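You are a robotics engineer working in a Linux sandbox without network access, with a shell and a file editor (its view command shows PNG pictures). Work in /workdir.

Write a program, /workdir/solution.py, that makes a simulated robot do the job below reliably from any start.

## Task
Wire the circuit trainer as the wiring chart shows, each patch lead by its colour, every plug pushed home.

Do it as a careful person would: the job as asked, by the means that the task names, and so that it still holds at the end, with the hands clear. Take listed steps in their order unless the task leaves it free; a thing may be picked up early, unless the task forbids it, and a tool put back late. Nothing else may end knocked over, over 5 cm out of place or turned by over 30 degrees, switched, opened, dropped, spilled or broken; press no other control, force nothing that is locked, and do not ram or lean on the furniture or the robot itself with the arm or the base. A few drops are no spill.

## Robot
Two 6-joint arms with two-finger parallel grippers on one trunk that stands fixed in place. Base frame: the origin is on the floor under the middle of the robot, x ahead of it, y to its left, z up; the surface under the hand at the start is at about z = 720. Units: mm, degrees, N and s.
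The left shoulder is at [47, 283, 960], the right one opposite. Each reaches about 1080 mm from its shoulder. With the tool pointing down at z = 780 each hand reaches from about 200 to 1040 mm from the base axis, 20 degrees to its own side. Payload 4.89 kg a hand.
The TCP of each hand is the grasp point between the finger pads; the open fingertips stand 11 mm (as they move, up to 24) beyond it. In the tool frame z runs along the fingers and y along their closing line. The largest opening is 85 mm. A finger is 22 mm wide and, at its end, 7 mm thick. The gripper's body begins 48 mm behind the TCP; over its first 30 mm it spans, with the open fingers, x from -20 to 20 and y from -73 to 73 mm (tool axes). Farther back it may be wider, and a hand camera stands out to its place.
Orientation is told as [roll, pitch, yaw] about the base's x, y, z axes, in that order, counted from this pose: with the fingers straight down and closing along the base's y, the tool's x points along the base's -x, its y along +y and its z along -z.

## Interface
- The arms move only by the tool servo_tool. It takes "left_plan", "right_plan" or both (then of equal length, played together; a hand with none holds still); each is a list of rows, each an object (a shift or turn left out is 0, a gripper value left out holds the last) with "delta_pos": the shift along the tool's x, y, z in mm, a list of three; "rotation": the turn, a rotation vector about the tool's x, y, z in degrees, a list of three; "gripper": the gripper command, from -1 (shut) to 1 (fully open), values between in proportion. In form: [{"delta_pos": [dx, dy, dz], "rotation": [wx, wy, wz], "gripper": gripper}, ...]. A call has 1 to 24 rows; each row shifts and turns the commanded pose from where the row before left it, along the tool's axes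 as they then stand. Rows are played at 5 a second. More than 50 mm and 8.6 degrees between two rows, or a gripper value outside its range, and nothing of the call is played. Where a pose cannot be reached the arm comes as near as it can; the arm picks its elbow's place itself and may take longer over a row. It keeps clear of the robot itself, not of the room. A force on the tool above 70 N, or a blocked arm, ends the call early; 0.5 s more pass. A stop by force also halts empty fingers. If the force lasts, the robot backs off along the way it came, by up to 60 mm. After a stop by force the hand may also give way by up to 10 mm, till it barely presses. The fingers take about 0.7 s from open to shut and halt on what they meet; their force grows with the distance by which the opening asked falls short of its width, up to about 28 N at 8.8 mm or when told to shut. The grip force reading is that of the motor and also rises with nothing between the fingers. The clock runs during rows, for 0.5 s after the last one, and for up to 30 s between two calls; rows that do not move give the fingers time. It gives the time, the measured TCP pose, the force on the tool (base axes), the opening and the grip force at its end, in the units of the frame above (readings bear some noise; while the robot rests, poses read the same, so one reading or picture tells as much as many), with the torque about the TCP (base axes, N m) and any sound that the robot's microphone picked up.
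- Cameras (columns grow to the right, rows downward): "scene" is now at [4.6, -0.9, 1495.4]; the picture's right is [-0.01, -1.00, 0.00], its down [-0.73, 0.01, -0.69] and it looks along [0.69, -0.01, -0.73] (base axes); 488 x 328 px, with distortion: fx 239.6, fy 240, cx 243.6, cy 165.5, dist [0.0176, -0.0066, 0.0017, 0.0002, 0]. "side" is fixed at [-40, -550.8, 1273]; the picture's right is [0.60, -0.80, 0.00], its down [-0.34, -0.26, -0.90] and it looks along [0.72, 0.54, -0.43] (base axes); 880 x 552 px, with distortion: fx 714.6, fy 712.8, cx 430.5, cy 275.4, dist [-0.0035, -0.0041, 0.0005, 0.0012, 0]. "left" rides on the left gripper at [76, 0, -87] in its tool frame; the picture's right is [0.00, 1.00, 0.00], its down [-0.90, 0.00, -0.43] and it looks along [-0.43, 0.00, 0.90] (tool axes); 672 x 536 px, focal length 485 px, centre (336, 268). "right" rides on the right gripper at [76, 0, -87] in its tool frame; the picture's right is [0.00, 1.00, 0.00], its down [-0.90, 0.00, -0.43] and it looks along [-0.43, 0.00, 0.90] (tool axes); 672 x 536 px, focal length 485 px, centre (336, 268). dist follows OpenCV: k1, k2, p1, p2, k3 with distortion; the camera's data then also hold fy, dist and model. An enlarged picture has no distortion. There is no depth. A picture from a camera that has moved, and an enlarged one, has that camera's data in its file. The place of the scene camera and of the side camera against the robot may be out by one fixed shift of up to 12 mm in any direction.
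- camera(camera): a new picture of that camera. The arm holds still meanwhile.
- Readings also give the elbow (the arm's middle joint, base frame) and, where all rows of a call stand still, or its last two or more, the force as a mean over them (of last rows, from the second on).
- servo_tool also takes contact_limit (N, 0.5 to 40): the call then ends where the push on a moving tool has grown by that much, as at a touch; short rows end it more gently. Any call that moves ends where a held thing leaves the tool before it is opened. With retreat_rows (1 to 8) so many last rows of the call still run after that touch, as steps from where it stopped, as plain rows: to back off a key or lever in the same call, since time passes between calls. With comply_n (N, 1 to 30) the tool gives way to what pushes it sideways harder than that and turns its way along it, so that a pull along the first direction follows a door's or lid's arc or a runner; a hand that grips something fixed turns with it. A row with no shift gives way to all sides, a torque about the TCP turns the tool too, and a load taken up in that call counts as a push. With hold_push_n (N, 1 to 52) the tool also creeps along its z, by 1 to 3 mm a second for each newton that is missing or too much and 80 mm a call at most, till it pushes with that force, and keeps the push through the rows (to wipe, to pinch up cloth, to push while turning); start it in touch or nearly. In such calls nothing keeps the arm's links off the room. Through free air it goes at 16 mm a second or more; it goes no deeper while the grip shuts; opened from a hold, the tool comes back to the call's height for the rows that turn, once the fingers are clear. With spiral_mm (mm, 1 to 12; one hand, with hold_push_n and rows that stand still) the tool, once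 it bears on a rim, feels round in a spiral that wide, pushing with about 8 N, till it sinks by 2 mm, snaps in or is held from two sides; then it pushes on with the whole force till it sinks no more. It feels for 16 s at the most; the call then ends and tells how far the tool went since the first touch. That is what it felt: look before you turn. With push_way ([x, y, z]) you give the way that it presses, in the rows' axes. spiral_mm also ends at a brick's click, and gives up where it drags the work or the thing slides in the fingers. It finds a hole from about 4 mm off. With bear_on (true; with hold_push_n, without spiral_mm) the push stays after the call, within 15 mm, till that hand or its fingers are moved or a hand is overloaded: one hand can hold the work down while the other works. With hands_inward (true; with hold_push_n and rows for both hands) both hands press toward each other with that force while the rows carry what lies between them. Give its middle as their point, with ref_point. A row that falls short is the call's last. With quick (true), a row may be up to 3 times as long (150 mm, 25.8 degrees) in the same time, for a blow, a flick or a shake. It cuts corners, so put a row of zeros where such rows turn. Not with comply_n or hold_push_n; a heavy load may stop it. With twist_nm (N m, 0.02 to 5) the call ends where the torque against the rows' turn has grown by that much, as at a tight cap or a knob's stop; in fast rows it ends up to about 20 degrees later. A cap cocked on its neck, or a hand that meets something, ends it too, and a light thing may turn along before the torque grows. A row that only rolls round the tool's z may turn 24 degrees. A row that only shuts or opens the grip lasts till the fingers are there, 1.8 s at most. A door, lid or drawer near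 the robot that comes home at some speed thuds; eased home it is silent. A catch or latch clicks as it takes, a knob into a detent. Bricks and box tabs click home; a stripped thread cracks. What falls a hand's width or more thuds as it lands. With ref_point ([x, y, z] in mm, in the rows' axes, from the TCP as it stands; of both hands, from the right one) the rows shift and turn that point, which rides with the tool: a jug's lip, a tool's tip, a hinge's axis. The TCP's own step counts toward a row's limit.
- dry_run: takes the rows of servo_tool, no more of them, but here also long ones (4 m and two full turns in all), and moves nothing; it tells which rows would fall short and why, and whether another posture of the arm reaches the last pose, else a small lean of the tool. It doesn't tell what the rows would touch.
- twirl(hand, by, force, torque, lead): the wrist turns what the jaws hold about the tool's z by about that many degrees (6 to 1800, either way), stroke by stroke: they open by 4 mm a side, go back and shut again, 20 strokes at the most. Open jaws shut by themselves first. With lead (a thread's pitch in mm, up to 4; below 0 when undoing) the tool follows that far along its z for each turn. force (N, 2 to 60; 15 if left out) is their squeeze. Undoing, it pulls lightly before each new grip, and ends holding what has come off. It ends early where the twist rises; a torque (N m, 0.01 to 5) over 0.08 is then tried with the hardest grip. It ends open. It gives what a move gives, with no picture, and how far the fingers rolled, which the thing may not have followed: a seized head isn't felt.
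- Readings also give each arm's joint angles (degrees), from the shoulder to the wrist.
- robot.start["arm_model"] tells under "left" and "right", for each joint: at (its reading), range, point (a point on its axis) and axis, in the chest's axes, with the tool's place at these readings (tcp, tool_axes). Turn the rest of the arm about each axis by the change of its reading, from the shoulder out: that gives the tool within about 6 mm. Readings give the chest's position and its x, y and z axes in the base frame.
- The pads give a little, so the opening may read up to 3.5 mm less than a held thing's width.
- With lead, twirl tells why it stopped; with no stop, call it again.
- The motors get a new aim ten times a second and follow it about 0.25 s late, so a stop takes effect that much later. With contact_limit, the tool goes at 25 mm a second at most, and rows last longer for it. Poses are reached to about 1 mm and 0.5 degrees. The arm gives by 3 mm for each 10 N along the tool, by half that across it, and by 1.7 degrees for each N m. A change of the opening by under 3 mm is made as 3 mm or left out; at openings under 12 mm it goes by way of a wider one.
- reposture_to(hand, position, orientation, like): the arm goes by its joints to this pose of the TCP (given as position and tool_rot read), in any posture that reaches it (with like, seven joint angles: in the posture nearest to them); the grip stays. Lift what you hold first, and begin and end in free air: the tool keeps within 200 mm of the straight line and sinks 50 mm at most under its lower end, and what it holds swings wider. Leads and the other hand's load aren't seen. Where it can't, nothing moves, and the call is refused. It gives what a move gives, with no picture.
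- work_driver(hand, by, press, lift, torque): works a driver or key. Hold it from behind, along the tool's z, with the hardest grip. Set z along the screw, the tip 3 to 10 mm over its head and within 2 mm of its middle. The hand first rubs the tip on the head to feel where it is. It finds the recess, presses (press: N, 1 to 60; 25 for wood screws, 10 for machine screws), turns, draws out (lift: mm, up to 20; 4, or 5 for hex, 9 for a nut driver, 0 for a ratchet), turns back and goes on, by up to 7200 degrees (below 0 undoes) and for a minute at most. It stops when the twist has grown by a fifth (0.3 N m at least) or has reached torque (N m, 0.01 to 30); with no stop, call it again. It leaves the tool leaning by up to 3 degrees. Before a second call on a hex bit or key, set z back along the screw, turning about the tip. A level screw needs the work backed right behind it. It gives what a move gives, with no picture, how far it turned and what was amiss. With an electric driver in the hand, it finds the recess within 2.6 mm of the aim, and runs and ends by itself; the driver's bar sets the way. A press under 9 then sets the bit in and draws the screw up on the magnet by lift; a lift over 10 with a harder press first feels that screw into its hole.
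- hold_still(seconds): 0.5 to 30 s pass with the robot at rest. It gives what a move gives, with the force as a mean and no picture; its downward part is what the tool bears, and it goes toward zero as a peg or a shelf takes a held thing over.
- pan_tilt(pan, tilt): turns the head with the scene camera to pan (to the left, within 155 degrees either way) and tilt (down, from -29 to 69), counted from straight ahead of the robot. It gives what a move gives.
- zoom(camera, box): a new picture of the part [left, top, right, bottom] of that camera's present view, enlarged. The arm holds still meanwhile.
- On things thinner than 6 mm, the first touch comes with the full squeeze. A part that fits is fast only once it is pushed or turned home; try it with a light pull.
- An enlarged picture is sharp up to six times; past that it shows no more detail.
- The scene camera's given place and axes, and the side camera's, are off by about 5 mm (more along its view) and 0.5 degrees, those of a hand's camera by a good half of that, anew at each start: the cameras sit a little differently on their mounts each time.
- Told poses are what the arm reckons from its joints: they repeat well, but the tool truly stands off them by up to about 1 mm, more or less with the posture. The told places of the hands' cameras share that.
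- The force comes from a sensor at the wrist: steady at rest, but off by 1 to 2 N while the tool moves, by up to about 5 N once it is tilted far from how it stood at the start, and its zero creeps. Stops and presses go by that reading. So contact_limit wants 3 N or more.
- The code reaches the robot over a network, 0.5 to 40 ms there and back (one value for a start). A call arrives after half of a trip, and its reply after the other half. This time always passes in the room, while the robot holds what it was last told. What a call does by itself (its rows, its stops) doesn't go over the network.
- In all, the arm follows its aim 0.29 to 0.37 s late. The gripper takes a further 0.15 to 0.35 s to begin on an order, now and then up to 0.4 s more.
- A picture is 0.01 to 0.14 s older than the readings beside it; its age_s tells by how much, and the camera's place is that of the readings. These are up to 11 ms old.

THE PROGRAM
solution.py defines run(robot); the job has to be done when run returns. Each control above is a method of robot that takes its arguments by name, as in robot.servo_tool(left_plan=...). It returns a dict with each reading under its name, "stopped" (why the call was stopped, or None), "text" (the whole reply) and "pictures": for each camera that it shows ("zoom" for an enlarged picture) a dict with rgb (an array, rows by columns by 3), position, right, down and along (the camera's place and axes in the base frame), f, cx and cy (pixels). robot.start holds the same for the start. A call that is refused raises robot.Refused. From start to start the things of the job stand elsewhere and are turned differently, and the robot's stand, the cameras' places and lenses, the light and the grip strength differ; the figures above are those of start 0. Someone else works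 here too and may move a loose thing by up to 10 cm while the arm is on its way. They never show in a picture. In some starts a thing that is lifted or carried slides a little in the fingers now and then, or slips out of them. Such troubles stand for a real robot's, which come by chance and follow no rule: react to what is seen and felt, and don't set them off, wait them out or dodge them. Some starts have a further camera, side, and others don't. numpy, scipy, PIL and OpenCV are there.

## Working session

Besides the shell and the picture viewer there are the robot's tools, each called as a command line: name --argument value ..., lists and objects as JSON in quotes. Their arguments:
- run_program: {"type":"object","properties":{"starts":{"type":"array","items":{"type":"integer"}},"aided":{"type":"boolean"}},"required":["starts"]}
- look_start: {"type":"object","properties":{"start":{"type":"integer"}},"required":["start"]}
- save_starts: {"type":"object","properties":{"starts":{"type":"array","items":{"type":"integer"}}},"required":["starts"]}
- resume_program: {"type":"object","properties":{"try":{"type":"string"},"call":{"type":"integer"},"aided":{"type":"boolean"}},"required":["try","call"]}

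Start 0 reads:
t: 0.0
left_position: [647.5, 230.6, 1077.9]
left_tool_rot: [0.0, 0.0, 0.0]
left_force: [0.0, 0.0, 0.0]
left_torque: [0.0, 0.0, 0.0]
left_width: 85.3
left_gripper_force: 0.0
left_joint angles: [5.3, 15.5, 0.0, 81.7, 97.2, 90.0, 5.3]
left_elbow: [173.0, 402.1, 1369.0]
right_position: [682.3, -394.8, 1057.9]
right_tool_rot: [0.0, 0.1, 0.0]
right_force: [0.0, 0.0, 0.0]
right_torque: [0.0, 0.0, 0.0]
right_width: 85.3
right_gripper_force: 0.1
right_joint angles: [-10.1, 16.7, 0.0, 83.1, 99.7, 90.0, -10.1]
right_elbow: [182.1, -435.1, 1367.0]
chest position: [0.2, 0.1, 960.1]
chest axes: [[1.0, 0.0, 0.0], [0.0, 1.0, 0.0], [0.0, 0.0, 1.0]]
head pan, tilt: [-0.6, 46.7]
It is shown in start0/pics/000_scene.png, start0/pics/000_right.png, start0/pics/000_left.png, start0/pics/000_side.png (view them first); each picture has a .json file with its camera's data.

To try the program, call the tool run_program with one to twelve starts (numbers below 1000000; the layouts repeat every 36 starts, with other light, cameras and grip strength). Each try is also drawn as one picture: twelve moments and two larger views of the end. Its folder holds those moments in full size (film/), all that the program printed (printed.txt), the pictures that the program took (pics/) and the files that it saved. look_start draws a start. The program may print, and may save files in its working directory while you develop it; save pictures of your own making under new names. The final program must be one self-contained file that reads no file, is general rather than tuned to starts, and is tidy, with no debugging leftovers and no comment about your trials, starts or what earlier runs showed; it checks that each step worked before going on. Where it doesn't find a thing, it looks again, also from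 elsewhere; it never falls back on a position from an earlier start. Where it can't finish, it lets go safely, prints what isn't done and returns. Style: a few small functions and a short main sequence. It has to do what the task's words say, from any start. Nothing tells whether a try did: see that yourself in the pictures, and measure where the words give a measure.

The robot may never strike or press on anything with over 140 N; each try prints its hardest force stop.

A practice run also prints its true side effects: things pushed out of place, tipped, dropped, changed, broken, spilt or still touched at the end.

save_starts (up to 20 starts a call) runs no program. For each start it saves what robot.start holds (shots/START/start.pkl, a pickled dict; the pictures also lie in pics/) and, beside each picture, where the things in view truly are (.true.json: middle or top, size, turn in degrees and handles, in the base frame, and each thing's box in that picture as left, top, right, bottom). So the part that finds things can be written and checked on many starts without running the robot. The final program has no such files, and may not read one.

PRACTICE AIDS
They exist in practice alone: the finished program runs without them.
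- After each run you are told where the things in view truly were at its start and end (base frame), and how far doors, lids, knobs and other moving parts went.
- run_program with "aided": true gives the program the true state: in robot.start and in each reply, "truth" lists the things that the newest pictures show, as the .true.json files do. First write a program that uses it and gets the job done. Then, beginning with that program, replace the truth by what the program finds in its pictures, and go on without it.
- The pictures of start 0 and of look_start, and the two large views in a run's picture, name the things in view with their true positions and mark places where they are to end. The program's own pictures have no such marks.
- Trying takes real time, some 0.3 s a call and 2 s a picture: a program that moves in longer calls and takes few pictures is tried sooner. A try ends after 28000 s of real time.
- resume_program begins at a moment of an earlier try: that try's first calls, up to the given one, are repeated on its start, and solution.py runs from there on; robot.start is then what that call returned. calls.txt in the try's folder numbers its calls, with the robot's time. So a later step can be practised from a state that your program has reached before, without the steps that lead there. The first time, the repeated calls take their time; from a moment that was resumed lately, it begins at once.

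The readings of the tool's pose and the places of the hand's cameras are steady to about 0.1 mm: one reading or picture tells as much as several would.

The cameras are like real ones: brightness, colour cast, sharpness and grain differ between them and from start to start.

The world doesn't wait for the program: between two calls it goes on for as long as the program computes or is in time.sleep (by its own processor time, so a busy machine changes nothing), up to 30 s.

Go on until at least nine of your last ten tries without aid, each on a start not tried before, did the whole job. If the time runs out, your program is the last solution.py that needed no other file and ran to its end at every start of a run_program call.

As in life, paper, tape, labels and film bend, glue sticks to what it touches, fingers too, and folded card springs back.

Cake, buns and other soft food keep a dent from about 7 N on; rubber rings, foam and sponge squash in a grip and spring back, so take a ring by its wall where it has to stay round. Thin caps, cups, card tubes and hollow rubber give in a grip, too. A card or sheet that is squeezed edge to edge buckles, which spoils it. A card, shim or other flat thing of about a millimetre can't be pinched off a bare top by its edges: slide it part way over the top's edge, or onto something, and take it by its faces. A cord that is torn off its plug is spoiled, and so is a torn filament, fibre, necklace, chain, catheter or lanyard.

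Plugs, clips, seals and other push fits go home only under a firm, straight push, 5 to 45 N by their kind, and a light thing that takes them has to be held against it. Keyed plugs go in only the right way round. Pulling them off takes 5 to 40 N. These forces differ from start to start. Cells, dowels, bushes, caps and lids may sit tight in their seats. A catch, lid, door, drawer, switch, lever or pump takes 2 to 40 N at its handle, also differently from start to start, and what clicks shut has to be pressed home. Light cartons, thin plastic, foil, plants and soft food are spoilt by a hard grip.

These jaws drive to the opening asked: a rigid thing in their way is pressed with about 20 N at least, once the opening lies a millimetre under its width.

```bash
cd /workdir; ls -laR . | head -50; cat start0/pics/*.json; nproc; free -g
```

```text
.:
total 16
drwxr-xr-x  4 agent agent 4096 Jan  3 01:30 .
drwxr-xr-x 22 root  root  4096 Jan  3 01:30 ..
drwxr-xr-x  2 agent agent 4096 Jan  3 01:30 pics
drwxr-xr-x  3 agent agent 4096 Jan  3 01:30 start0

./pics:
total 8
drwxr-xr-x 2 agent agent 4096 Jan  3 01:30 .
drwxr-xr-x 4 agent agent 4096 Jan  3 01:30 ..

./start0:
total 12
drwxr-xr-x 3 agent agent 4096 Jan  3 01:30 .
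drwxr-xr-x 4 agent agent 4096 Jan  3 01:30 ..
drwxr-xr-x 2 agent agent 4096 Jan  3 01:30 pics

./start0/pics:
total 1812
drwxr-xr-x 2 agent agent   4096 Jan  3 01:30 .
drwxr-xr-x 3 agent agent   4096 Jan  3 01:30 ..
-rw-r--r-- 1 agent agent    194 Jan  1  1970 000_left.json
-rw-r--r-- 1 agent agent 412657 Jan  1  1970 000_left.png
-rw-r--r-- 1 agent agent    189 Jan  1  1970 000_right.json
-rw-r--r-- 1 agent agent 451806 Jan  1  1970 000_right.png
-rw-r--r-- 1 agent agent    267 Jan  1  1970 000_scene.json
-rw-r--r-- 1 agent agent 213867 Jan  1  1970 000_scene.png
-rw-r--r-- 1 agent agent    276 Jan  1  1970 000_side.json
-rw-r--r-- 1 agent agent 743736 Jan  1  1970 000_side.png
{"position": [571.6, 230.3, 1164.8], "right": [0.0001, 1.0, -0.0007], "down": [0.9032, 0.0001, 0.4291], "along": [0.4291, -0.0006, -0.9032], "f": 485.1, "cx": 336.0, "cy": 268.0, "age_s": 0.055}{"position": [604.2, -394.9, 1146.3], "right": [0.0003, 1.0, 0.0002], "down": [0.9033, -0.0003, 0.429], "along": [0.429, 0.0, -0.9033], "f": 485.1, "cx": 336.0, "cy": 268.0, "age_s": 0.053}{"position": [4.6, -0.9, 1495.4], "right": [-0.01, -1.0, 0.0], "down": [-0.7271, 0.0073, -0.6864], "along": [0.6864, -0.0069, -0.7272], "f": 239.6, "cx": 243.6, "cy": 165.5, "fy": 240.0, "dist": [0.0176, -0.0066, 0.0017, 0.0002, 0], "model": "radial", "age_s": 0.051}{"position": [-40.0, -550.8, 1273.0], "right": [0.6007, -0.7995, 0.0], "down": [-0.3429, -0.2577, -0.9033], "along": [0.7222, 0.5427, -0.4289], "f": 714.6, "cx": 430.5, "cy": 275.4, "fy": 712.8, "dist": [-0.0035, -0.0041, 0.0005, 0.0012, 0], "model": "radial", "age_s": 0.112}2
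               total        used        free      shared  buff/cache   available
Mem:               3           0           3           0           0           3
Swap:              0           0           0
```

View /workdir/start0/pics/000_scene.png

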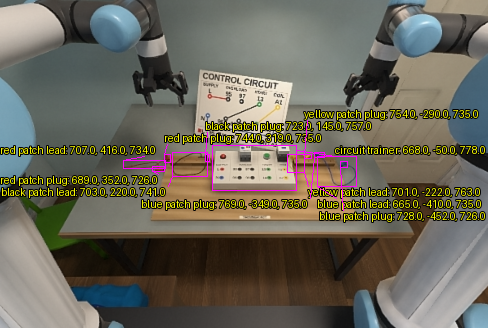

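View /workdir/start0/pics/000_right.png

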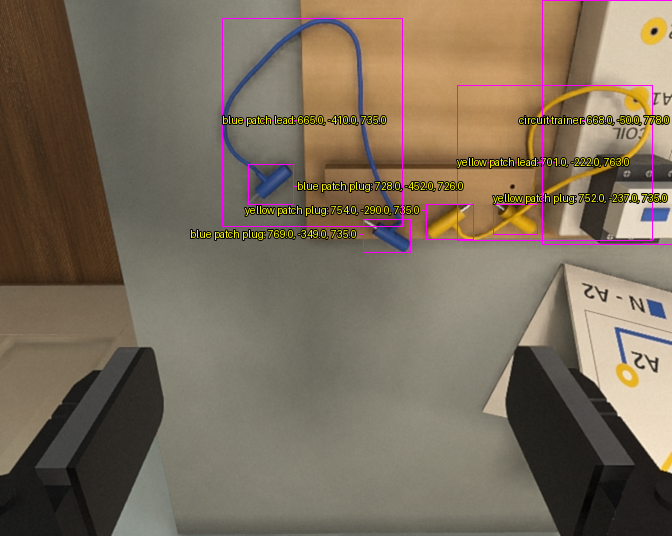

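View /workdir/start0/pics/000_left.png

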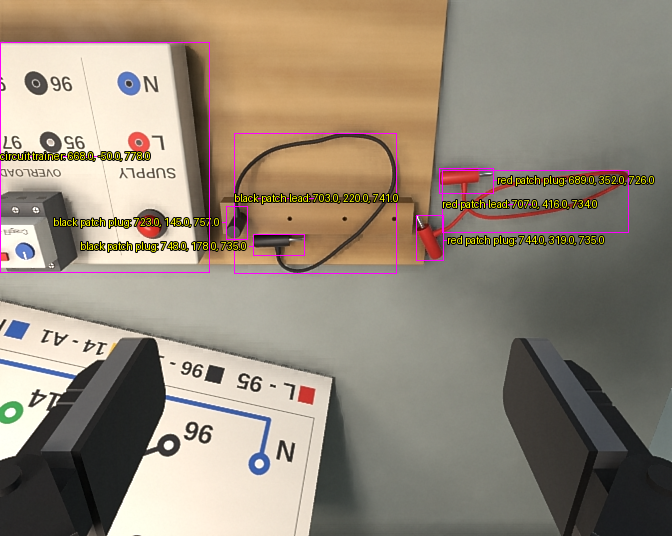

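View /workdir/start0/pics/000_side.png

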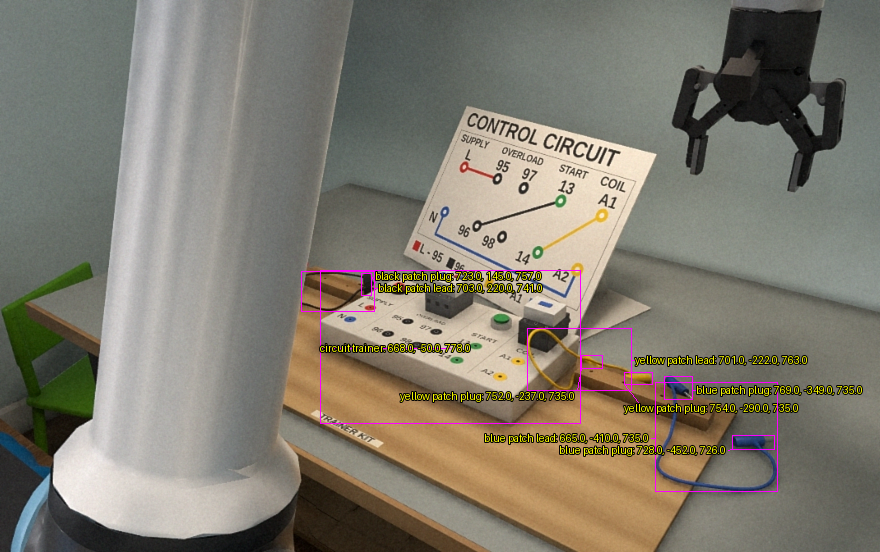

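save_starts --starts '[0,1,2,3,4,5,6,7,8,9,10,11,12,13,14,15,16,17,18,19]'

```text
shots/0: start.pkl, pics/000_scene.true.json, pics/000_right.true.json, pics/000_left.true.json, pics/000_side.true.json
shots/1: start.pkl, pics/000_scene.true.json, pics/000_right.true.json, pics/000_left.true.json, pics/000_side.true.json
shots/2: start.pkl, pics/000_scene.true.json, pics/000_right.true.json, pics/000_left.true.json, pics/000_side.true.json
shots/3: start.pkl, pics/000_scene.true.json, pics/000_right.true.json, pics/000_left.true.json, pics/000_side.true.json
shots/4: start.pkl, pics/000_scene.true.json, pics/000_right.true.json, pics/000_left.true.json, pics/000_side.true.json
shots/5: start.pkl, pics/000_scene.true.json, pics/000_right.true.json, pics/000_left.true.json, pics/000_side.true.json
shots/6: start.pkl, pics/000_scene.true.json, pics/000_right.true.json, pics/000_left.true.json, pics/000_side.true.json
shots/7: start.pkl, pics/000_scene.true.json, pics/000_right.true.json, pics/000_left.true.json, pics/000_side.true.json
shots/8: start.pkl, pics/000_scene.true.json, pics/000_right.true.json, pics/000_left.true.json, pics/000_side.true.json
shots/9: start.pkl, pics/000_scene.true.json, pics/000_right.true.json, pics/000_left.true.json, pics/000_side.true.json
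shots/10: start.pkl, pics/000_scene.true.json, pics/000_right.true.json, pics/000_left.true.json, pics/000_side.true.json
shots/11: start.pkl, pics/000_scene.true.json, pics/000_right.true.json, pics/000_left.true.json, pics/000_side.true.json
shots/12: start.pkl, pics/000_scene.true.json, pics/000_right.true.json, pics/000_left.true.json, pics/000_side.true.json
shots/13: start.pkl, pics/000_scene.true.json, pics/000_right.true.json, pics/000_left.true.json, pics/000_side.true.json
shots/14: start.pkl, pics/000_scene.true.json, pics/000_right.true.json, pics/000_left.true.json, pics/000_side.true.json
shots/15: start.pkl, pics/000_scene.true.json, pics/000_right.true.json, pics/000_left.true.json, pics/000_side.true.json
shots/16: start.pkl, pics/000_scene.true.json, pics/000_right.true.json, pics/000_left.true.json, pics/000_side.true.json
shots/17: start.pkl, pics/000_scene.true.json, pics/000_right.true.json, pics/000_left.true.json, pics/000_side.true.json
shots/18: start.pkl, pics/000_scene.true.json, pics/000_right.true.json, pics/000_left.true.json, pics/000_side.true.json
shots/19: start.pkl, pics/000_scene.true.json, pics/000_right.true.json, pics/000_left.true.json, pics/000_side.true.json
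```

save_starts --starts '[20,21,22,23,24,25,26,27,28,29,30,31,32,33,34,35]'

```text
shots/20: start.pkl, pics/000_scene.true.json, pics/000_right.true.json, pics/000_left.true.json, pics/000_side.true.json
shots/21: start.pkl, pics/000_scene.true.json, pics/000_right.true.json, pics/000_left.true.json, pics/000_side.true.json
shots/22: start.pkl, pics/000_scene.true.json, pics/000_right.true.json, pics/000_left.true.json, pics/000_side.true.json
shots/23: start.pkl, pics/000_scene.true.json, pics/000_right.true.json, pics/000_left.true.json, pics/000_side.true.json
shots/24: start.pkl, pics/000_scene.true.json, pics/000_right.true.json, pics/000_left.true.json, pics/000_side.true.json
shots/25: start.pkl, pics/000_scene.true.json, pics/000_right.true.json, pics/000_left.true.json, pics/000_side.true.json
shots/26: start.pkl, pics/000_scene.true.json, pics/000_right.true.json, pics/000_left.true.json, pics/000_side.true.json
shots/27: start.pkl, pics/000_scene.true.json, pics/000_right.true.json, pics/000_left.true.json, pics/000_side.true.json
shots/28: start.pkl, pics/000_scene.true.json, pics/000_right.true.json, pics/000_left.true.json, pics/000_side.true.json
shots/29: start.pkl, pics/000_scene.true.json, pics/000_right.true.json, pics/000_left.true.json, pics/000_side.true.json
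shots/30: start.pkl, pics/000_scene.true.json, pics/000_right.true.json, pics/000_left.true.json, pics/000_side.true.json
shots/31: start.pkl, pics/000_scene.true.json, pics/000_right.true.json, pics/000_left.true.json, pics/000_side.true.json
shots/32: start.pkl, pics/000_scene.true.json, pics/000_right.true.json, pics/000_left.true.json, pics/000_side.true.json
shots/33: start.pkl, pics/000_scene.true.json, pics/000_right.true.json, pics/000_left.true.json, pics/000_side.true.json
shots/34: start.pkl, pics/000_scene.true.json, pics/000_right.true.json, pics/000_left.true.json, pics/000_side.true.json
shots/35: start.pkl, pics/000_scene.true.json, pics/000_right.true.json, pics/000_left.true.json, pics/000_side.true.json
```

```bash
cd /workdir; ls shots/0 shots/0/pics; cat shots/0/pics/000_scene.true.json; echo; cat shots/0/pics/000_left.true.json; python3 -c "
import pickle
s=pickle.load(open('shots/0/start.pkl','rb'))
for k,v in s.items():
    if k=='pictures':
        for c,p in v.items(): print(c,{a:(b.shape if a=='rgb' else b) for a,b in p.items()})
    else: print(k,repr(v))
"; python3 -V; pip list 2>/dev/null
```

```text
shots/0:
pics
start.pkl

shots/0/pics:
000_left.json
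000_left.png
000_left.true.json
000_right.json
000_right.png
000_right.true.json
000_scene.json
000_scene.png
000_scene.true.json
000_side.json
000_side.png
000_side.true.json
{"time_s": 0.0, "things": [{"name": "red patch lead", "centre": [707.0, 416.0, 734.0], "corners": [[682.0, 486.0, 746.0], [703.0, 351.0, 729.0], [739.0, 332.0, 734.0], [696.0, 489.0, 731.0]], "top_z": 755.0, "box": [123, 160, 165, 168]}, {"name": "red patch plug", "centre": [689.0, 352.0, 726.0], "size": [13.0, 13.0, 48.0], "yaw": -175.0, "tilt": 90, "foot_top_z": [719.0, 734.0], "box": [152, 166, 164, 171]}, {"name": "red patch plug", "centre": [744.0, 319.0, 735.0], "size": [13.0, 13.0, 48.0], "yaw": 119.0, "tilt": 90, "foot_top_z": [728.0, 742.0], "box": [164, 154, 170, 162]}, {"name": "black patch lead", "centre": [703.0, 220.0, 741.0], "corners": [[653.0, 264.0, 737.0], [689.0, 147.0, 754.0], [780.0, 185.0, 735.0], [692.0, 282.0, 746.0]], "top_z": 760.0, "box": [172, 152, 207, 176]}, {"name": "black patch plug", "centre": [748.0, 178.0, 735.0], "size": [13.0, 13.0, 48.0], "yaw": 3.0, "tilt": 90, "foot_top_z": [729.0, 742.0]}, {"name": "black patch plug", "centre": [723.0, 145.0, 757.0], "size": [13.0, 13.0, 48.0], "yaw": -90.0, "tilt": 0, "foot_top_z": [733.0, 781.0], "box": [205, 154, 209, 161]}, {"name": "yellow patch lead", "centre": [701.0, -222.0, 763.0], "corners": [[643.0, -210.0, 775.0], [766.0, -283.0, 734.0], [775.0, -265.0, 732.0], [652.0, -187.0, 807.0]], "top_z": 813.0, "box": [287, 154, 304, 172]}, {"name": "yellow patch plug", "centre": [752.0, -237.0, 735.0], "size": [13.0, 13.0, 48.0], "yaw": 147.0, "tilt": 90, "foot_top_z": [728.0, 742.0]}, {"name": "yellow patch plug", "centre": [754.0, -290.0, 735.0], "size": [13.0, 13.0, 48.0], "yaw": 39.0, "tilt": 90, "foot_top_z": [728.0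, 743.0], "box": [304, 154, 311, 158]}, {"name": "blue patch lead", "centre": [665.0, -410.0, 735.0], "corners": [[602.0, -388.0, 732.0], [660.0, -482.0, 722.0], [716.0, -460.0, 729.0], [757.0, -337.0, 742.0]], "top_z": 755.0, "box": [317, 156, 356, 186]}, {"name": "blue patch plug", "centre": [769.0, -349.0, 735.0], "size": [13.0, 13.0, 48.0], "yaw": -33.0, "tilt": 90, "foot_top_z": [727.0, 744.0], "box": [314, 152, 324, 157]}, {"name": "blue patch plug", "centre": [728.0, -452.0, 726.0], "size": [13.0, 13.0, 48.0], "yaw": 40.0, "tilt": 90, "foot_top_z": [719.0, 734.0], "box": [340, 161, 347, 167]}, {"name": "circuit trainer", "centre": [668.0, -50.0, 778.0], "size": [320.0, 180.0, 98.0], "yaw": -90.0, "tilt": 0, "foot_top_z": [729.0, 826.0], "box": [212, 145, 296, 190]}]}
{"time_s": 0.0, "things": [{"name": "red patch lead", "centre": [707.0, 416.0, 734.0], "corners": [[682.0, 486.0, 746.0], [703.0, 351.0, 729.0], [739.0, 332.0, 734.0], [696.0, 489.0, 731.0]], "top_z": 755.0, "box": [442, 170, 628, 232]}, {"name": "red patch plug", "centre": [689.0, 352.0, 726.0], "size": [13.0, 13.0, 48.0], "yaw": -175.0, "tilt": 90, "foot_top_z": [719.0, 734.0], "box": [439, 168, 493, 193]}, {"name": "red patch plug", "centre": [744.0, 319.0, 735.0], "size": [13.0, 13.0, 48.0], "yaw": 119.0, "tilt": 90, "foot_top_z": [728.0, 742.0], "box": [416, 215, 443, 260]}, {"name": "black patch lead", "centre": [703.0, 220.0, 741.0], "corners": [[653.0, 264.0, 737.0], [689.0, 147.0, 754.0], [780.0, 185.0, 735.0], [692.0, 282.0, 746.0]], "top_z": 760.0, "box": [234, 133, 396, 273]}, {"name": "black patch plug", "centre": [748.0, 178.0, 735.0], "size": [13.0, 13.0, 48.0], "yaw": 3.0, "tilt": 90, "foot_top_z": [729.0, 742.0], "box": [253, 234, 304, 255]}, {"name": "black patch plug", "centre": [723.0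, 145.0, 757.0], "size": [13.0, 13.0, 48.0], "yaw": -90.0, "tilt": 0, "foot_top_z": [733.0, 781.0], "box": [226, 206, 247, 239]}, {"name": "yellow patch lead", "centre": [701.0, -222.0, 763.0], "corners": [[643.0, -210.0, 775.0], [766.0, -283.0, 734.0], [775.0, -265.0, 732.0], [652.0, -187.0, 807.0]], "top_z": 813.0}, {"name": "yellow patch plug", "centre": [752.0, -237.0, 735.0], "size": [13.0, 13.0, 48.0], "yaw": 147.0, "tilt": 90, "foot_top_z": [728.0, 742.0]}, {"name": "yellow patch plug", "centre": [754.0, -290.0, 735.0], "size": [13.0, 13.0, 48.0], "yaw": 39.0, "tilt": 90, "foot_top_z": [728.0, 743.0]}, {"name": "blue patch lead", "centre": [665.0, -410.0, 735.0], "corners": [[602.0, -388.0, 732.0], [660.0, -482.0, 722.0], [716.0, -460.0, 729.0], [757.0, -337.0, 742.0]], "top_z": 755.0}, {"name": "blue patch plug", "centre": [769.0, -349.0, 735.0], "size": [13.0, 13.0, 48.0], "yaw": -33.0, "tilt": 90, "foot_top_z": [727.0, 744.0]}, {"name": "blue patch plug", "centre": [728.0, -452.0, 726.0], "size": [13.0, 13.0, 48.0], "yaw": 40.0, "tilt": 90, "foot_top_z": [719.0, 734.0]}, {"name": "circuit trainer", "centre": [668.0, -50.0, 778.0], "size": [320.0, 180.0, 98.0], "yaw": -90.0, "tilt": 0, "foot_top_z": [729.0, 826.0], "box": [0, 42, 209, 272]}]}stopped None
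text 't: 0.0\nleft_position: [647.5, 230.6, 1077.9]\nleft_tool_rot: [0.0, 0.0, 0.0]\nleft_force: [0.0, 0.0, 0.0]\nleft_torque: [0.0, 0.0, 0.0]\nleft_width: 85.3\nleft_gripper_force: 0.0\nleft_joint angles: [5.3, 15.5, 0.0, 81.7, 97.2, 90.0, 5.3]\nleft_elbow: [173.0, 402.1, 1369.0]\nright_position: [682.3, -394.8, 1057.9]\nright_tool_rot: [0.0, 0.1, 0.0]\nright_force: [0.0, 0.0, 0.0]\nright_torque: [0.0, 0.0, 0.0]\nright_width: 85.3\nright_gripper_force: 0.1\nright_joint angles: [-10.1, 16.7, 0.0, 83.1, 99.7, 90.0, -10.1]\nright_elbow: [182.1, -435.1, 1367.0]\nchest position: [0.2, 0.1, 960.1]\nchest axes: [[1.0, 0.0, 0.0], [0.0, 1.0, 0.0], [0.0, 0.0, 1.0]]\nhead pan, tilt: [-0.6, 46.7]'
t 0.0
left_position [647.5, 230.6, 1077.9]
left_tool_rot [0.0, 0.0, 0.0]
left_force [0.0, 0.0, 0.0]
left_torque [0.0, 0.0, 0.0]
left_width 85.3
left_gripper_force 0.0
left_joint angles [5.3, 15.5, 0.0, 81.7, 97.2, 90.0, 5.3]
left_elbow [173.0, 402.1, 1369.0]
right_position [682.3, -394.8, 1057.9]
right_tool_rot [0.0, 0.1, 0.0]
right_force [0.0, 0.0, 0.0]
right_torque [0.0, 0.0, 0.0]
right_width 85.3
right_gripper_force 0.1
right_joint angles [-10.1, 16.7, 0.0, 83.1, 99.7, 90.0, -10.1]
right_elbow [182.1, -435.1, 1367.0]
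chest position [0.2, 0.1, 960.1]
chest axes [[1.0, 0.0, 0.0], [0.0, 1.0, 0.0], [0.0, 0.0, 1.0]]
head pan, tilt [-0.6, 46.7]
scene {'position': array([ 4.6000e+00, -9.0000e-01,  1.4954e+03]), 'right': array([-0.01, -1.  ,  0.  ]), 'down': array([-0.7271,  0.0073, -0.6864]), 'along': array([ 0.6864, -0.0069, -0.7272]), 'f': 239.6, 'cx': 243.6, 'cy': 165.5, 'fy': 240.0, 'dist': array([ 0.0176, -0.0066,  0.0017,  0.0002,  0.    ]), 'model': 'radial', 'age_s': 0.051, 'rgb': (328, 488, 3)}
right {'position': array([ 604.2, -394.9, 1146.3]), 'right': array([3.e-04, 1.e+00, 2.e-04]), 'down': array([ 9.033e-01, -3.000e-04,  4.290e-01]), 'along': array([ 0.429 ,  0.    , -0.9033]), 'f': 485.1, 'cx': 336.0, 'cy': 268.0, 'age_s': 0.053, 'rgb': (536, 672, 3)}
left {'position': array([ 571.6,  230.3, 1164.8]), 'right': array([ 1.e-04,  1.e+00, -7.e-04]), 'down': array([9.032e-01, 1.000e-04, 4.291e-01]), 'along': array([ 4.291e-01, -6.000e-04, -9.032e-01]), 'f': 485.1, 'cx': 336.0, 'cy': 268.0, 'age_s': 0.055, 'rgb': (536, 672, 3)}
side {'position': array([ -40. , -550.8, 1273. ]), 'right': array([ 0.6007, -0.7995,  0.    ]), 'down': array([-0.3429, -0.2577, -0.9033]), 'along': array([ 0.7222,  0.5427, -0.4289]), 'f': 714.6, 'cx': 430.5, 'cy': 275.4, 'fy': 712.8, 'dist': array([-0.0035, -0.0041,  0.0005,  0.0012,  0.    ]), 'model': 'radial', 'age_s': 0.112, 'rgb': (552, 880, 3)}
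arm_model {'left': {'at': [5.33, 15.54, 0.0, 81.72, 97.23, 90.01, 5.32], 'range': [[-170.0, 170.0], [-95.0, 112.0], [0.0, 0.0], [2.0, 164.0], [-66.0, 273.0], [-170.0, 170.0], [-175.0, 175.0]], 'point': [[60.0, 420.0, 0.0], [47.2, 282.6, 0.0], [47.2, 282.6, 0.0], [172.7, 402.4, 409.5], [559.9, 366.3, 359.9], [548.1, 239.9, 359.9], [647.6, 230.6, 259.9]], 'axis': [[0.0, 0.0, -1.0], [0.0929, 0.9957, 0.0], [0.0, 0.0, 0.0], [0.0929, 0.9957, 0.0], [-0.0929, -0.9957, 0.0], [0.9957, -0.0929, -0.0006], [0.0005, -0.0002, 1.0]], 'slides': [False, False, False, False, False, False, False], 'tcp': [647.5, 230.6, 117.8], 'tool_axes': [[-1.0, 0.0001, 0.0005], [0.0001, 1.0, 0.0002], [-0.0005, 0.0002, -1.0]]}, 'right': {'at': [-10.12, 16.71, 0.0, 83.1, 99.75, 89.96, -10.1], 'range': [[-170.0, 170.0], [-95.0, 112.0], [0.0, 0.0], [2.0, 164.0], [-66.0, 273.0], [-170.0, 170.0], [-175.0, 175.0]], 'point': [[60.0, -420.0, 0.0], [84.2, -284.1, 0.0], [84.2, -284.1, 0.0], [181.5, -434.6, 407.1], [561.8, -502.4, 340.3], [584.1, -377.4, 340.3], [682.4, -394.9, 240.2]], 'axis': [[0.0, 0.0, 1.0], [0.1757, 0.9844, 0.0], [0.0, 0.0, 0.0], [0.1757, 0.9844, 0.0], [-0.1757, -0.9844, 0.0], [-0.9844, 0.1757, 0.0011], [-0.0009, 0.0009, -1.0]], 'slides': [False, False, False, False, False, False, False], 'tcp': [682.3, -394.8, 98.1], 'tool_axes': [[-1.0, 0.0002, 0.0009], [0.0002, 1.0, 0.0009], [-0.0009, 0.0009, -1.0]]}}
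Python 3.13.15
```

```bash
cd /workdir; mkdir -p dev; cat > dev/mont.py <<'E'
import pickle, numpy as np, cv2, sys, json
def mont(ims, cols):
    h=max(i.shape[0] for i in ims); w=max(i.shape[1] for i in ims)
    rows=(len(ims)+cols-1)//cols
    M=np.zeros((rows*h,cols*w,3),np.uint8)
    for k,i in enumerate(ims):
        M[k//cols*h:k//cols*h+i.shape[0],k%cols*w:k%cols*w+i.shape[1]]=i
    return M
if __name__=='__main__':
  for g in range(3):
    ims=[]
    for s in range(g*12,g*12+12):
        d=pickle.load(open(f'shots/{s}/start.pkl','rb'))
        im=d['pictures']['side']['rgb'][:,:,::-1].copy() if 'side' in d['pictures'] else np.zeros((552,880,3),np.uint8)
        im=cv2.resize(im,(660,414),interpolation=cv2.INTER_AREA)
        cv2.putText(im,str(s),(5,25),0,0.9,(0,255,255),2)
        ims.append(im)
    cv2.imwrite(f'dev/side{g}.png',mont(ims,3))
E
python3 dev/mont.py; python3 - <<'E'
import pickle,json,glob
for s in range(36):
    d=pickle.load(open(f'/workdir/shots/{s}/start.pkl','rb'))
    T={}
    for f in glob.glob(f'/workdir/shots/{s}/pics/*.true.json'):
        t=json.load(open(f))['things']
        if len(t)>len(T): T=t
    print(s,list(d['pictures']),d['left_position'],d['right_position'],d['chest position'])
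    for t in T:
        if 'lead' in t['name']: continue
        print('    ',t['name'],t['centre'],t.get('size'),t.get('yaw'),t.get('tilt'),t.get('foot_top_z')) if s<8 else None
    print('   tilts',[t.get('tilt') for t in T if 'plug' in t['name']],[(t['centre'],t['yaw'],t['size']) for t in T if 'trainer' in t['name']])
E
```

```text
0 ['scene', 'right', 'left', 'side'] [647.5, 230.6, 1077.9] [682.3, -394.8, 1057.9] [0.2, 0.1, 960.1]
     red patch plug [689.0, 352.0, 726.0] [13.0, 13.0, 48.0] -175.0 90 [719.0, 734.0]
     red patch plug [744.0, 319.0, 735.0] [13.0, 13.0, 48.0] 119.0 90 [728.0, 742.0]
     black patch plug [748.0, 178.0, 735.0] [13.0, 13.0, 48.0] 3.0 90 [729.0, 742.0]
     black patch plug [723.0, 145.0, 757.0] [13.0, 13.0, 48.0] -90.0 0 [733.0, 781.0]
     yellow patch plug [752.0, -237.0, 735.0] [13.0, 13.0, 48.0] 147.0 90 [728.0, 742.0]
     yellow patch plug [754.0, -290.0, 735.0] [13.0, 13.0, 48.0] 39.0 90 [728.0, 743.0]
     blue patch plug [769.0, -349.0, 735.0] [13.0, 13.0, 48.0] -33.0 90 [727.0, 744.0]
     blue patch plug [728.0, -452.0, 726.0] [13.0, 13.0, 48.0] 40.0 90 [719.0, 734.0]
     circuit trainer [668.0, -50.0, 778.0] [320.0, 180.0, 98.0] -90.0 0 [729.0, 826.0]
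   tilts [90, 90, 90, 0, 90, 90, 90, 90] [([668.0, -50.0, 778.0], -90.0, [320.0, 180.0, 98.0])]
1 ['scene', 'right', 'left', 'side'] [520.6, 206.4, 1068.2] [519.7, -208.7, 1054.7] [-0.1, 0.1, 959.9]
     red patch plug [590.0, 407.0, 726.0] [13.0, 13.0, 48.0] 104.0 90 [719.0, 734.0]
     red patch plug [654.0, 314.0, 735.0] [13.0, 13.0, 48.0] -22.0 90 [728.0, 743.0]
     black patch plug [682.0, 241.0, 735.0] [13.0, 13.0, 48.0] 26.0 111 [720.0, 750.0]
     black patch plug [690.0, 191.0, 729.0] [13.0, 13.0, 48.0] 12.0 96 [719.0, 739.0]
     yellow patch plug [619.0, -180.0, 757.0] [13.0, 13.0, 48.0] -91.0 0 [733.0, 781.0]
     yellow patch plug [619.0, -225.0, 757.0] [13.0, 13.0, 48.0] -91.0 0 [733.0, 781.0]
     blue patch plug [671.0, -266.0, 735.0] [13.0, 13.0, 48.0] -24.0 90 [727.0, 743.0]
     blue patch plug [624.0, -369.0, 729.0] [13.0, 13.0, 48.0] -123.0 76 [716.0, 741.0]
     circuit trainer [566.0, 15.0, 778.0] [320.0, 180.0, 98.0] -91.0 0 [729.0, 826.0]
     trainer kit board [511.0, 16.0, 733.0] [740.0, 330.0, 27.0] -91.0 0 [720.0, 747.0]
     wiring chart [828.0, -7.0, 853.0] [420.0, 193.0, 265.0] -87.0 0 [720.0, 985.0]
   tilts [90, 90, 111, 96, 0, 0, 90, 76] [([566.0, 15.0, 778.0], -91.0, [320.0, 180.0, 98.0]), ([511.0, 16.0, 733.0], -91.0, [740.0, 330.0, 27.0])]
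2 ['scene', 'right', 'left', 'side'] [685.0, 204.6, 1028.2] [575.2, -302.9, 991.3] [0.2, 0.1, 960.1]
     red patch plug [573.0, 357.0, 726.0] [13.0, 13.0, 48.0] 54.0 90 [719.0, 734.0]
     red patch plug [573.0, 240.0, 757.0] [13.0, 13.0, 48.0] -90.0 0 [733.0, 781.0]
     black patch plug [649.0, 206.0, 726.0] [13.0, 13.0, 48.0] 46.0 90 [718.0, 734.0]
     black patch plug [618.0, 154.0, 735.0] [13.0, 13.0, 48.0] 12.0 90 [728.0, 743.0]
     yellow patch plug [609.0, -245.0, 735.0] [13.0, 13.0, 48.0] -56.0 90 [729.0, 742.0]
     yellow patch plug [573.0, -290.0, 757.0] [13.0, 13.0, 48.0] -90.0 0 [733.0, 781.0]
     blue patch plug [573.0, -340.0, 757.0] [13.0, 13.0, 48.0] -90.0 0 [733.0, 781.0]
     blue patch plug [597.0, -471.0, 726.0] [13.0, 13.0, 48.0] 18.0 90 [719.0, 734.0]
     circuit trainer [518.0, -50.0, 778.0] [320.0, 180.0, 98.0] -90.0 0 [729.0, 826.0]
     wiring chart [757.0, -60.0, 853.0] [420.0, 193.0, 265.0] -90.0 0 [720.0, 985.0]
     trainer kit board [463.0, -50.0, 733.0] [740.0, 330.0, 27.0] -90.0 0 [720.0, 747.0]
   tilts [90, 0, 90, 90, 90, 0, 0, 90] [([518.0, -50.0, 778.0], -90.0, [320.0, 180.0, 98.0]), ([463.0, -50.0, 733.0], -90.0, [740.0, 330.0, 27.0])]
3 ['scene', 'right', 'left', 'side'] [645.2, 457.9, 1079.8] [600.3, -147.3, 1069.7] [-0.1, 0.1, 960.1]
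     red patch plug [749.0, 461.0, 735.0] [13.0, 13.0, 48.0] 0.0 90 [728.0, 743.0]
     red patch plug [723.0, 390.0, 757.0] [13.0, 13.0, 48.0] -90.0 0 [733.0, 781.0]
     black patch plug [816.0, 376.0, 728.0] [13.0, 13.0, 48.0] 138.0 82 [716.0, 740.0]
     black patch plug [756.0, 363.0, 735.0] [13.0, 13.0, 48.0] 31.0 90 [727.0, 744.0]
     yellow patch plug [723.0, -95.0, 757.0] [13.0, 13.0, 48.0] -90.0 0 [733.0, 781.0]
     yellow patch plug [723.0, -140.0, 757.0] [13.0, 13.0, 48.0] -90.0 0 [733.0, 781.0]
     blue patch plug [723.0, -190.0, 757.0] [13.0, 13.0, 48.0] -90.0 0 [733.0, 781.0]
     blue patch plug [690.0, -286.0, 729.0] [13.0, 13.0, 48.0] -77.0 96 [720.0, 738.0]
     circuit trainer [668.0, 100.0, 778.0] [320.0, 180.0, 98.0] -90.0 0 [729.0, 826.0]
     trainer kit board [613.0, 100.0, 733.0] [740.0, 330.0, 27.0] -90.0 0 [720.0, 747.0]
   tilts [90, 0, 82, 90, 0, 0, 0, 96] [([668.0, 100.0, 778.0], -90.0, [320.0, 180.0, 98.0]), ([613.0, 100.0, 733.0], -90.0, [740.0, 330.0, 27.0])]
4 ['scene', 'right', 'left', 'side'] [651.3, 210.5, 1005.8] [662.2, -348.8, 1008.0] [0.1, 0.0, 960.1]
     red patch plug [723.0, 285.0, 757.0] [13.0, 13.0, 48.0] -90.0 0 [733.0, 781.0]
     red patch plug [723.0, 240.0, 757.0] [13.0, 13.0, 48.0] -90.0 0 [733.0, 781.0]
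     black patch plug [789.0, 174.0, 728.0] [13.0, 13.0, 48.0] 24.0 81 [717.0, 739.0]
     black patch plug [808.0, 124.0, 726.0] [13.0, 13.0, 48.0] 43.0 90 [718.0, 735.0]
     yellow patch plug [723.0, -245.0, 757.0] [13.0, 13.0, 48.0] -90.0 0 [733.0, 781.0]
     yellow patch plug [769.0, -263.0, 735.0] [13.0, 13.0, 48.0] -66.0 90 [728.0, 743.0]
     blue patch plug [758.0, -323.0, 735.0] [13.0, 13.0, 48.0] -10.0 90 [729.0, 742.0]
     blue patch plug [712.0, -462.0, 726.0] [13.0, 13.0, 48.0] 15.0 90 [719.0, 734.0]
     circuit trainer [668.0, -50.0, 778.0] [320.0, 180.0, 98.0] -90.0 0 [729.0, 826.0]
     trainer kit board [613.0, -50.0, 733.0] [740.0, 330.0, 27.0] -90.0 0 [720.0, 747.0]
     wiring chart [949.0, -51.0, 853.0] [420.0, 193.0, 265.0] -91.0 0 [720.0, 985.0]
   tilts [0, 0, 81, 90, 0, 90, 90, 90] [([668.0, -50.0, 778.0], -90.0, [320.0, 180.0, 98.0]), ([613.0, -50.0, 733.0], -90.0, [740.0, 330.0, 27.0])]
5 ['scene', 'right', 'left', 'side'] [578.8, 184.3, 1020.3] [552.3, -266.0, 1093.1] [-0.1, 0.0, 960.1]
     red patch plug [796.0, 354.0, 735.0] [13.0, 13.0, 48.0] -10.0 90 [729.0, 742.0]
     red patch plug [773.0, 290.0, 757.0] [13.0, 13.0, 48.0] -90.0 0 [733.0, 781.0]
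     black patch plug [811.0, 252.0, 735.0] [13.0, 13.0, 48.0] -28.0 90 [728.0, 743.0]
     black patch plug [846.0, 170.0, 729.0] [13.0, 13.0, 48.0] 64.0 71 [714.0, 745.0]
     yellow patch plug [800.0, -204.0, 735.0] [13.0, 13.0, 48.0] -9.0 90 [728.0, 743.0]
     yellow patch plug [805.0, -242.0, 735.0] [13.0, 13.0, 48.0] -26.0 90 [728.0, 743.0]
     blue patch plug [773.0, -290.0, 757.0] [13.0, 13.0, 48.0] -90.0 0 [733.0, 781.0]
     blue patch plug [822.0, -347.0, 735.0] [13.0, 13.0, 48.0] 125.0 90 [728.0, 743.0]
     circuit trainer [718.0, 0.0, 778.0] [320.0, 180.0, 98.0] -90.0 0 [729.0, 826.0]
     trainer kit board [663.0, 0.0, 733.0] [740.0, 330.0, 27.0] -90.0 0 [720.0, 747.0]
   tilts [90, 0, 90, 71, 90, 90, 0, 90] [([718.0, 0.0, 778.0], -90.0, [320.0, 180.0, 98.0]), ([663.0, 0.0, 733.0], -90.0, [740.0, 330.0, 27.0])]
6 ['scene', 'right', 'left', 'side'] [474.0, 299.2, 1093.2] [560.2, -197.2, 1001.4] [-0.1, 0.1, 959.9]
     red patch plug [634.0, 447.0, 726.0] [13.0, 13.0, 48.0] 9.0 90 [719.0, 734.0]
     red patch plug [623.0, 340.0, 757.0] [13.0, 13.0, 48.0] -90.0 0 [733.0, 781.0]
     black patch plug [673.0, 305.0, 735.0] [13.0, 13.0, 48.0] 39.0 90 [728.0, 743.0]
     black patch plug [700.0, 227.0, 729.0] [13.0, 13.0, 48.0] 57.0 74 [715.0, 743.0]
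     yellow patch plug [623.0, -145.0, 757.0] [13.0, 13.0, 48.0] -90.0 0 [733.0, 781.0]
     yellow patch plug [623.0, -190.0, 757.0] [13.0, 13.0, 48.0] -90.0 0 [733.0, 781.0]
     blue patch plug [670.0, -208.0, 735.0] [13.0, 13.0, 48.0] 120.0 90 [727.0, 744.0]
     blue patch plug [667.0, -277.0, 735.0] [13.0, 13.0, 48.0] -168.0 90 [727.0, 743.0]
     circuit trainer [568.0, 50.0, 778.0] [320.0, 180.0, 98.0] -90.0 0 [729.0, 826.0]
     trainer kit board [513.0, 50.0, 733.0] [740.0, 330.0, 27.0] -90.0 0 [720.0, 747.0]
   tilts [90, 0, 90, 74, 0, 0, 90, 90] [([568.0, 50.0, 778.0], -90.0, [320.0, 180.0, 98.0]), ([513.0, 50.0, 733.0], -90.0, [740.0, 330.0, 27.0])]
7 ['scene', 'right', 'left', 'side'] [584.7, 256.1, 988.6] [653.4, -175.8, 1038.0] [0.2, -0.1, 960.0]
     red patch plug [737.0, 437.0, 726.0] [13.0, 13.0, 48.0] 52.0 90 [718.0, 735.0]
     red patch plug [720.0, 342.0, 757.0] [13.0, 13.0, 48.0] -91.0 0 [733.0, 781.0]
     black patch plug [754.0, 281.0, 735.0] [13.0, 13.0, 48.0] -19.0 90 [728.0, 743.0]
     black patch plug [718.0, 247.0, 757.0] [13.0, 13.0, 48.0] -91.0 0 [733.0, 781.0]
     yellow patch plug [711.0, -143.0, 757.0] [13.0, 13.0, 48.0] -91.0 3 [733.0, 782.0]
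     yellow patch plug [751.0, -216.0, 735.0] [13.0, 13.0, 48.0] 78.0 90 [729.0, 742.0]
     blue patch plug [729.0, -314.0, 735.0] [13.0, 13.0, 48.0] 71.0 90 [729.0, 742.0]
     blue patch plug [763.0, -353.0, 726.0] [13.0, 13.0, 48.0] -153.0 90 [719.0, 734.0]
     circuit trainer [660.0, 53.0, 778.0] [320.0, 180.0, 98.0] -91.0 0 [729.0, 826.0]
     trainer kit board [605.0, 54.0, 733.0] [740.0, 330.0, 27.0] -91.0 0 [720.0, 747.0]
     wiring chart [926.0, -32.0, 853.0] [420.0, 193.0, 265.0] -98.0 0 [720.0, 985.0]
   tilts [90, 0, 90, 0, 3, 90, 90, 90] [([660.0, 53.0, 778.0], -91.0, [320.0, 180.0, 98.0]), ([605.0, 54.0, 733.0], -91.0, [740.0, 330.0, 27.0])]
8 ['scene', 'right', 'left', 'side'] [573.9, 274.5, 1079.5] [600.7, -312.6, 987.6] [0.0, 0.0, 959.8]
   tilts [90, 76, 90, 90, 90, 2, 90, 72] [([663.0, 7.0, 778.0], -89.0, [320.0, 180.0, 98.0]), ([608.0, 6.0, 733.0], -89.0, [740.0, 330.0, 27.0])]
9 ['scene', 'right', 'left', 'side'] [612.8, 351.5, 1013.9] [581.6, -227.6, 1075.1] [0.2, 0.2, 960.0]
   tilts [90, 0, 90, 95, 0, 0, 90, 69] [([666.0, 59.0, 778.0], -90.0, [320.0, 180.0, 98.0]), ([611.0, 59.0, 733.0], -90.0, [740.0, 330.0, 27.0])]
10 ['scene', 'right', 'left', 'side'] [552.6, 340.5, 1065.4] [535.2, -166.8, 1008.8] [0.2, -0.1, 960.1]
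   tilts [90, 0, 90, 82, 0, 90, 0, 90] [([616.0, 65.0, 778.0], -90.0, [320.0, 180.0, 98.0]), ([561.0, 65.0, 733.0], -90.0, [740.0, 330.0, 27.0])]
11 ['scene', 'right', 'left', 'side'] [589.9, 232.9, 1018.1] [548.5, -332.8, 1074.6] [-0.1, -0.0, 960.0]
   tilts [90, 90, 89, 90, 0, 0, 0, 90] [([622.0, -66.0, 778.0], -90.0, [320.0, 180.0, 98.0]), ([567.0, -66.0, 733.0], -90.0, [740.0, 330.0, 27.0])]
12 ['scene', 'right', 'left', 'side'] [649.6, 335.2, 1068.2] [543.2, -138.5, 996.8] [-0.1, -0.0, 959.9]
   tilts [90, 0, 95, 73, 90, 0, 0, 111] [([665.0, 67.0, 778.0], -91.0, [320.0, 180.0, 98.0]), ([610.0, 68.0, 733.0], -91.0, [740.0, 330.0, 27.0])]
13 ['scene', 'right', 'left', 'side'] [672.9, 200.4, 1020.6] [542.9, -278.5, 988.2] [0.0, 0.0, 959.9]
   tilts [90, 90, 90, 90, 90, 90, 0, 90] [([672.0, -46.0, 778.0], -91.0, [320.0, 180.0, 98.0]), ([617.0, -44.0, 733.0], -91.0, [740.0, 330.0, 27.0])]
14 ['scene', 'right', 'left', 'side'] [702.4, 343.0, 1022.9] [624.0, -308.7, 1062.9] [0.1, 0.1, 960.0]
   tilts [90, 90, 90, 107, 90, 0, 90, 90] [([668.0, 0.0, 778.0], -90.0, [320.0, 180.0, 98.0])]
15 ['scene', 'right', 'left', 'side'] [615.7, 272.2, 1092.7] [678.4, -328.8, 1022.7] [0.1, 0.1, 960.1]
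   tilts [90, 0, 0, 90, 0, 0, 90, 71] [([668.0, -50.0, 778.0], -90.0, [320.0, 180.0, 98.0]), ([613.0, -50.0, 733.0], -90.0, [740.0, 330.0, 27.0])]
16 ['scene', 'right', 'left', 'side'] [495.2, 262.5, 1090.8] [543.6, -136.2, 1059.4] [-0.0, -0.2, 960.0]
   tilts [0, 0, 90, 90, 0, 90, 90, 83] [([667.0, 92.0, 778.0], -91.0, [320.0, 180.0, 98.0]), ([612.0, 93.0, 733.0], -91.0, [740.0, 330.0, 27.0])]
17 ['scene', 'right', 'left', 'side'] [642.4, 337.7, 1068.5] [598.2, -247.0, 1085.2] [-0.0, 0.1, 960.0]
   tilts [90, 0, 90, 109, 0, 74, 90, 74] [([718.0, 50.0, 778.0], -90.0, [320.0, 180.0, 98.0]), ([663.0, 50.0, 733.0], -90.0, [740.0, 330.0, 27.0])]
18 ['scene', 'right', 'left', 'side'] [673.4, 382.9, 1084.4] [565.1, -189.0, 1031.3] [-0.1, -0.2, 960.0]
   tilts [90, 0, 0, 90, 0, 0, 90, 61] [([613.0, 33.0, 778.0], -89.0, [320.0, 180.0, 98.0]), ([558.0, 32.0, 733.0], -89.0, [740.0, 330.0, 27.0])]
19 ['scene', 'right', 'left', 'side'] [627.5, 290.3, 1071.1] [538.5, -155.1, 1012.0] [-0.2, 0.1, 960.1]
   tilts [90, 0, 90, 90, 90, 90, 90, 90] [([674.0, 47.0, 778.0], -92.0, [320.0, 180.0, 98.0]), ([619.0, 48.0, 733.0], -92.0, [740.0, 330.0, 27.0])]
20 ['scene', 'right', 'left', 'side'] [640.6, 391.1, 1017.0] [521.2, -206.7, 1059.6] [-0.1, 0.1, 960.0]
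   tilts [0, 90, 90, 90, 90, 90, 90, 90] [([618.0, 50.0, 778.0], -90.0, [320.0, 180.0, 98.0]), ([563.0, 50.0, 733.0], -90.0, [740.0, 330.0, 27.0])]
21 ['scene', 'right', 'left', 'side'] [539.5, 151.4, 1044.5] [502.0, -249.4, 1059.2] [-0.0, 0.1, 960.0]
   tilts [0, 0, 90, 90, 0, 0, 90, 87] [([660.0, -73.0, 778.0], -89.0, [320.0, 180.0, 98.0]), ([605.0, -74.0, 733.0], -89.0, [740.0, 330.0, 27.0])]
22 ['scene', 'right', 'left', 'side'] [677.8, 253.8, 1027.6] [525.8, -349.3, 1006.4] [-0.1, 0.0, 960.1]
   tilts [90, 90, 90, 90, 0, 103, 90, 90] [([618.0, -50.0, 778.0], -90.0, [320.0, 180.0, 98.0]), ([563.0, -50.0, 733.0], -90.0, [740.0, 330.0, 27.0])]
23 ['scene', 'right', 'left', 'side'] [575.7, 184.2, 1077.1] [604.5, -209.1, 1067.4] [-0.2, 0.1, 960.0]
   tilts [90, 0, 90, 90, 90, 90, 96, 90] [([566.0, -10.0, 778.0], -89.0, [320.0, 180.0, 98.0]), ([511.0, -11.0, 733.0], -89.0, [740.0, 330.0, 27.0])]
24 ['scene', 'right', 'left', 'side'] [665.4, 307.4, 998.9] [577.6, -163.1, 1078.9] [-0.0, 0.1, 960.0]
   tilts [78, 0, 90, 90, 90, 90, 0, 90] [([612.0, 44.0, 778.0], -86.0, [320.0, 180.0, 98.0]), ([558.0, 40.0, 733.0], -86.0, [740.0, 330.0, 27.0])]
25 ['scene', 'right', 'left', 'side'] [592.3, 191.0, 1067.5] [603.4, -273.3, 1054.0] [0.0, -0.1, 960.0]
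   tilts [96, 0, 88, 0, 0, 0, 90, 90] [([618.0, -50.0, 778.0], -90.0, [320.0, 180.0, 98.0]), ([563.0, -50.0, 733.0], -90.0, [740.0, 330.0, 27.0])]
26 ['scene', 'right', 'left', 'side'] [556.9, 221.5, 1001.6] [532.3, -267.7, 1078.2] [-0.1, 0.0, 960.0]
   tilts [90, 0, 90, 69, 90, 90, 0, 90] [([514.0, -12.0, 778.0], -92.0, [320.0, 180.0, 98.0]), ([459.0, -10.0, 733.0], -92.0, [740.0, 330.0, 27.0])]
27 ['scene', 'right', 'left', 'side'] [526.3, 194.0, 991.8] [557.7, -234.1, 1079.3] [-0.0, -0.2, 959.9]
   tilts [90, 0, 97, 90, 0, 0, 90, 96] [([618.0, -50.0, 778.0], -90.0, [320.0, 180.0, 98.0]), ([563.0, -50.0, 733.0], -90.0, [740.0, 330.0, 27.0])]
28 ['scene', 'right', 'left', 'side'] [613.9, 254.0, 1094.1] [628.4, -320.9, 1024.4] [-0.1, 0.1, 960.2]
   tilts [0, 0, 90, 74, 90, 90, 90, 90] [([623.0, 9.0, 778.0], -91.0, [320.0, 180.0, 98.0]), ([568.0, 10.0, 733.0], -91.0, [740.0, 330.0, 27.0])]
29 ['scene', 'right', 'left', 'side'] [650.7, 211.4, 1012.8] [506.2, -242.1, 1072.1] [0.1, 0.0, 960.1]
   tilts [90, 0, 90, 105, 90, 90, 0, 90] [([512.0, -8.0, 778.0], -91.0, [320.0, 180.0, 98.0]), ([457.0, -7.0, 733.0], -91.0, [740.0, 330.0, 27.0])]
30 ['scene', 'right', 'left', 'side'] [598.2, 290.7, 1029.0] [673.8, -261.7, 1020.1] [-0.0, -0.1, 960.1]
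   tilts [68, 0, 90, 83, 0, 90, 90, 0] [([518.0, 0.0, 778.0], -90.0, [320.0, 180.0, 98.0]), ([463.0, 0.0, 733.0], -90.0, [740.0, 330.0, 27.0])]
31 ['scene', 'right', 'left', 'side'] [662.6, 286.2, 1076.9] [547.4, -118.6, 1072.2] [-0.1, 0.1, 959.9]
   tilts [90, 0, 95, 69, 0, 0, 90, 90] [([568.0, 50.0, 778.0], -90.0, [320.0, 180.0, 98.0]), ([513.0, 50.0, 733.0], -90.0, [740.0, 330.0, 27.0])]
32 ['scene', 'right', 'left', 'side'] [648.1, 380.5, 1057.6] [545.4, -127.5, 1059.8] [0.0, -0.1, 960.1]
   tilts [90, 90, 90, 0, 0, 0, 0, 90] [([518.0, 100.0, 778.0], -90.0, [320.0, 180.0, 98.0]), ([463.0, 100.0, 733.0], -90.0, [740.0, 330.0, 27.0])]
33 ['scene', 'right', 'left', 'side'] [620.3, 191.9, 1037.9] [672.5, -400.6, 1025.8] [0.1, -0.1, 960.0]
   tilts [0, 0, 90, 109, 0, 89, 0, 90] [([566.0, -42.0, 778.0], -94.0, [320.0, 180.0, 98.0]), ([511.0, -38.0, 733.0], -94.0, [740.0, 330.0, 27.0])]
34 ['scene', 'right', 'left', 'side'] [535.7, 161.9, 1087.1] [591.1, -294.3, 1010.5] [0.0, 0.1, 960.0]
   tilts [90, 0, 90, 90, 95, 0, 90, 112] [([660.0, -40.0, 778.0], -92.0, [320.0, 180.0, 98.0]), ([605.0, -38.0, 733.0], -92.0, [740.0, 330.0, 27.0])]
35 ['scene', 'right', 'left', 'side'] [639.3, 362.2, 988.9] [587.4, -266.6, 1029.2] [-0.0, -0.0, 959.9]
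   tilts [0, 90, 69, 90, 90, 90, 0, 90] [([718.0, 50.0, 778.0], -90.0, [320.0, 180.0, 98.0]), ([663.0, 50.0, 733.0], -90.0, [740.0, 330.0, 27.0])]
```

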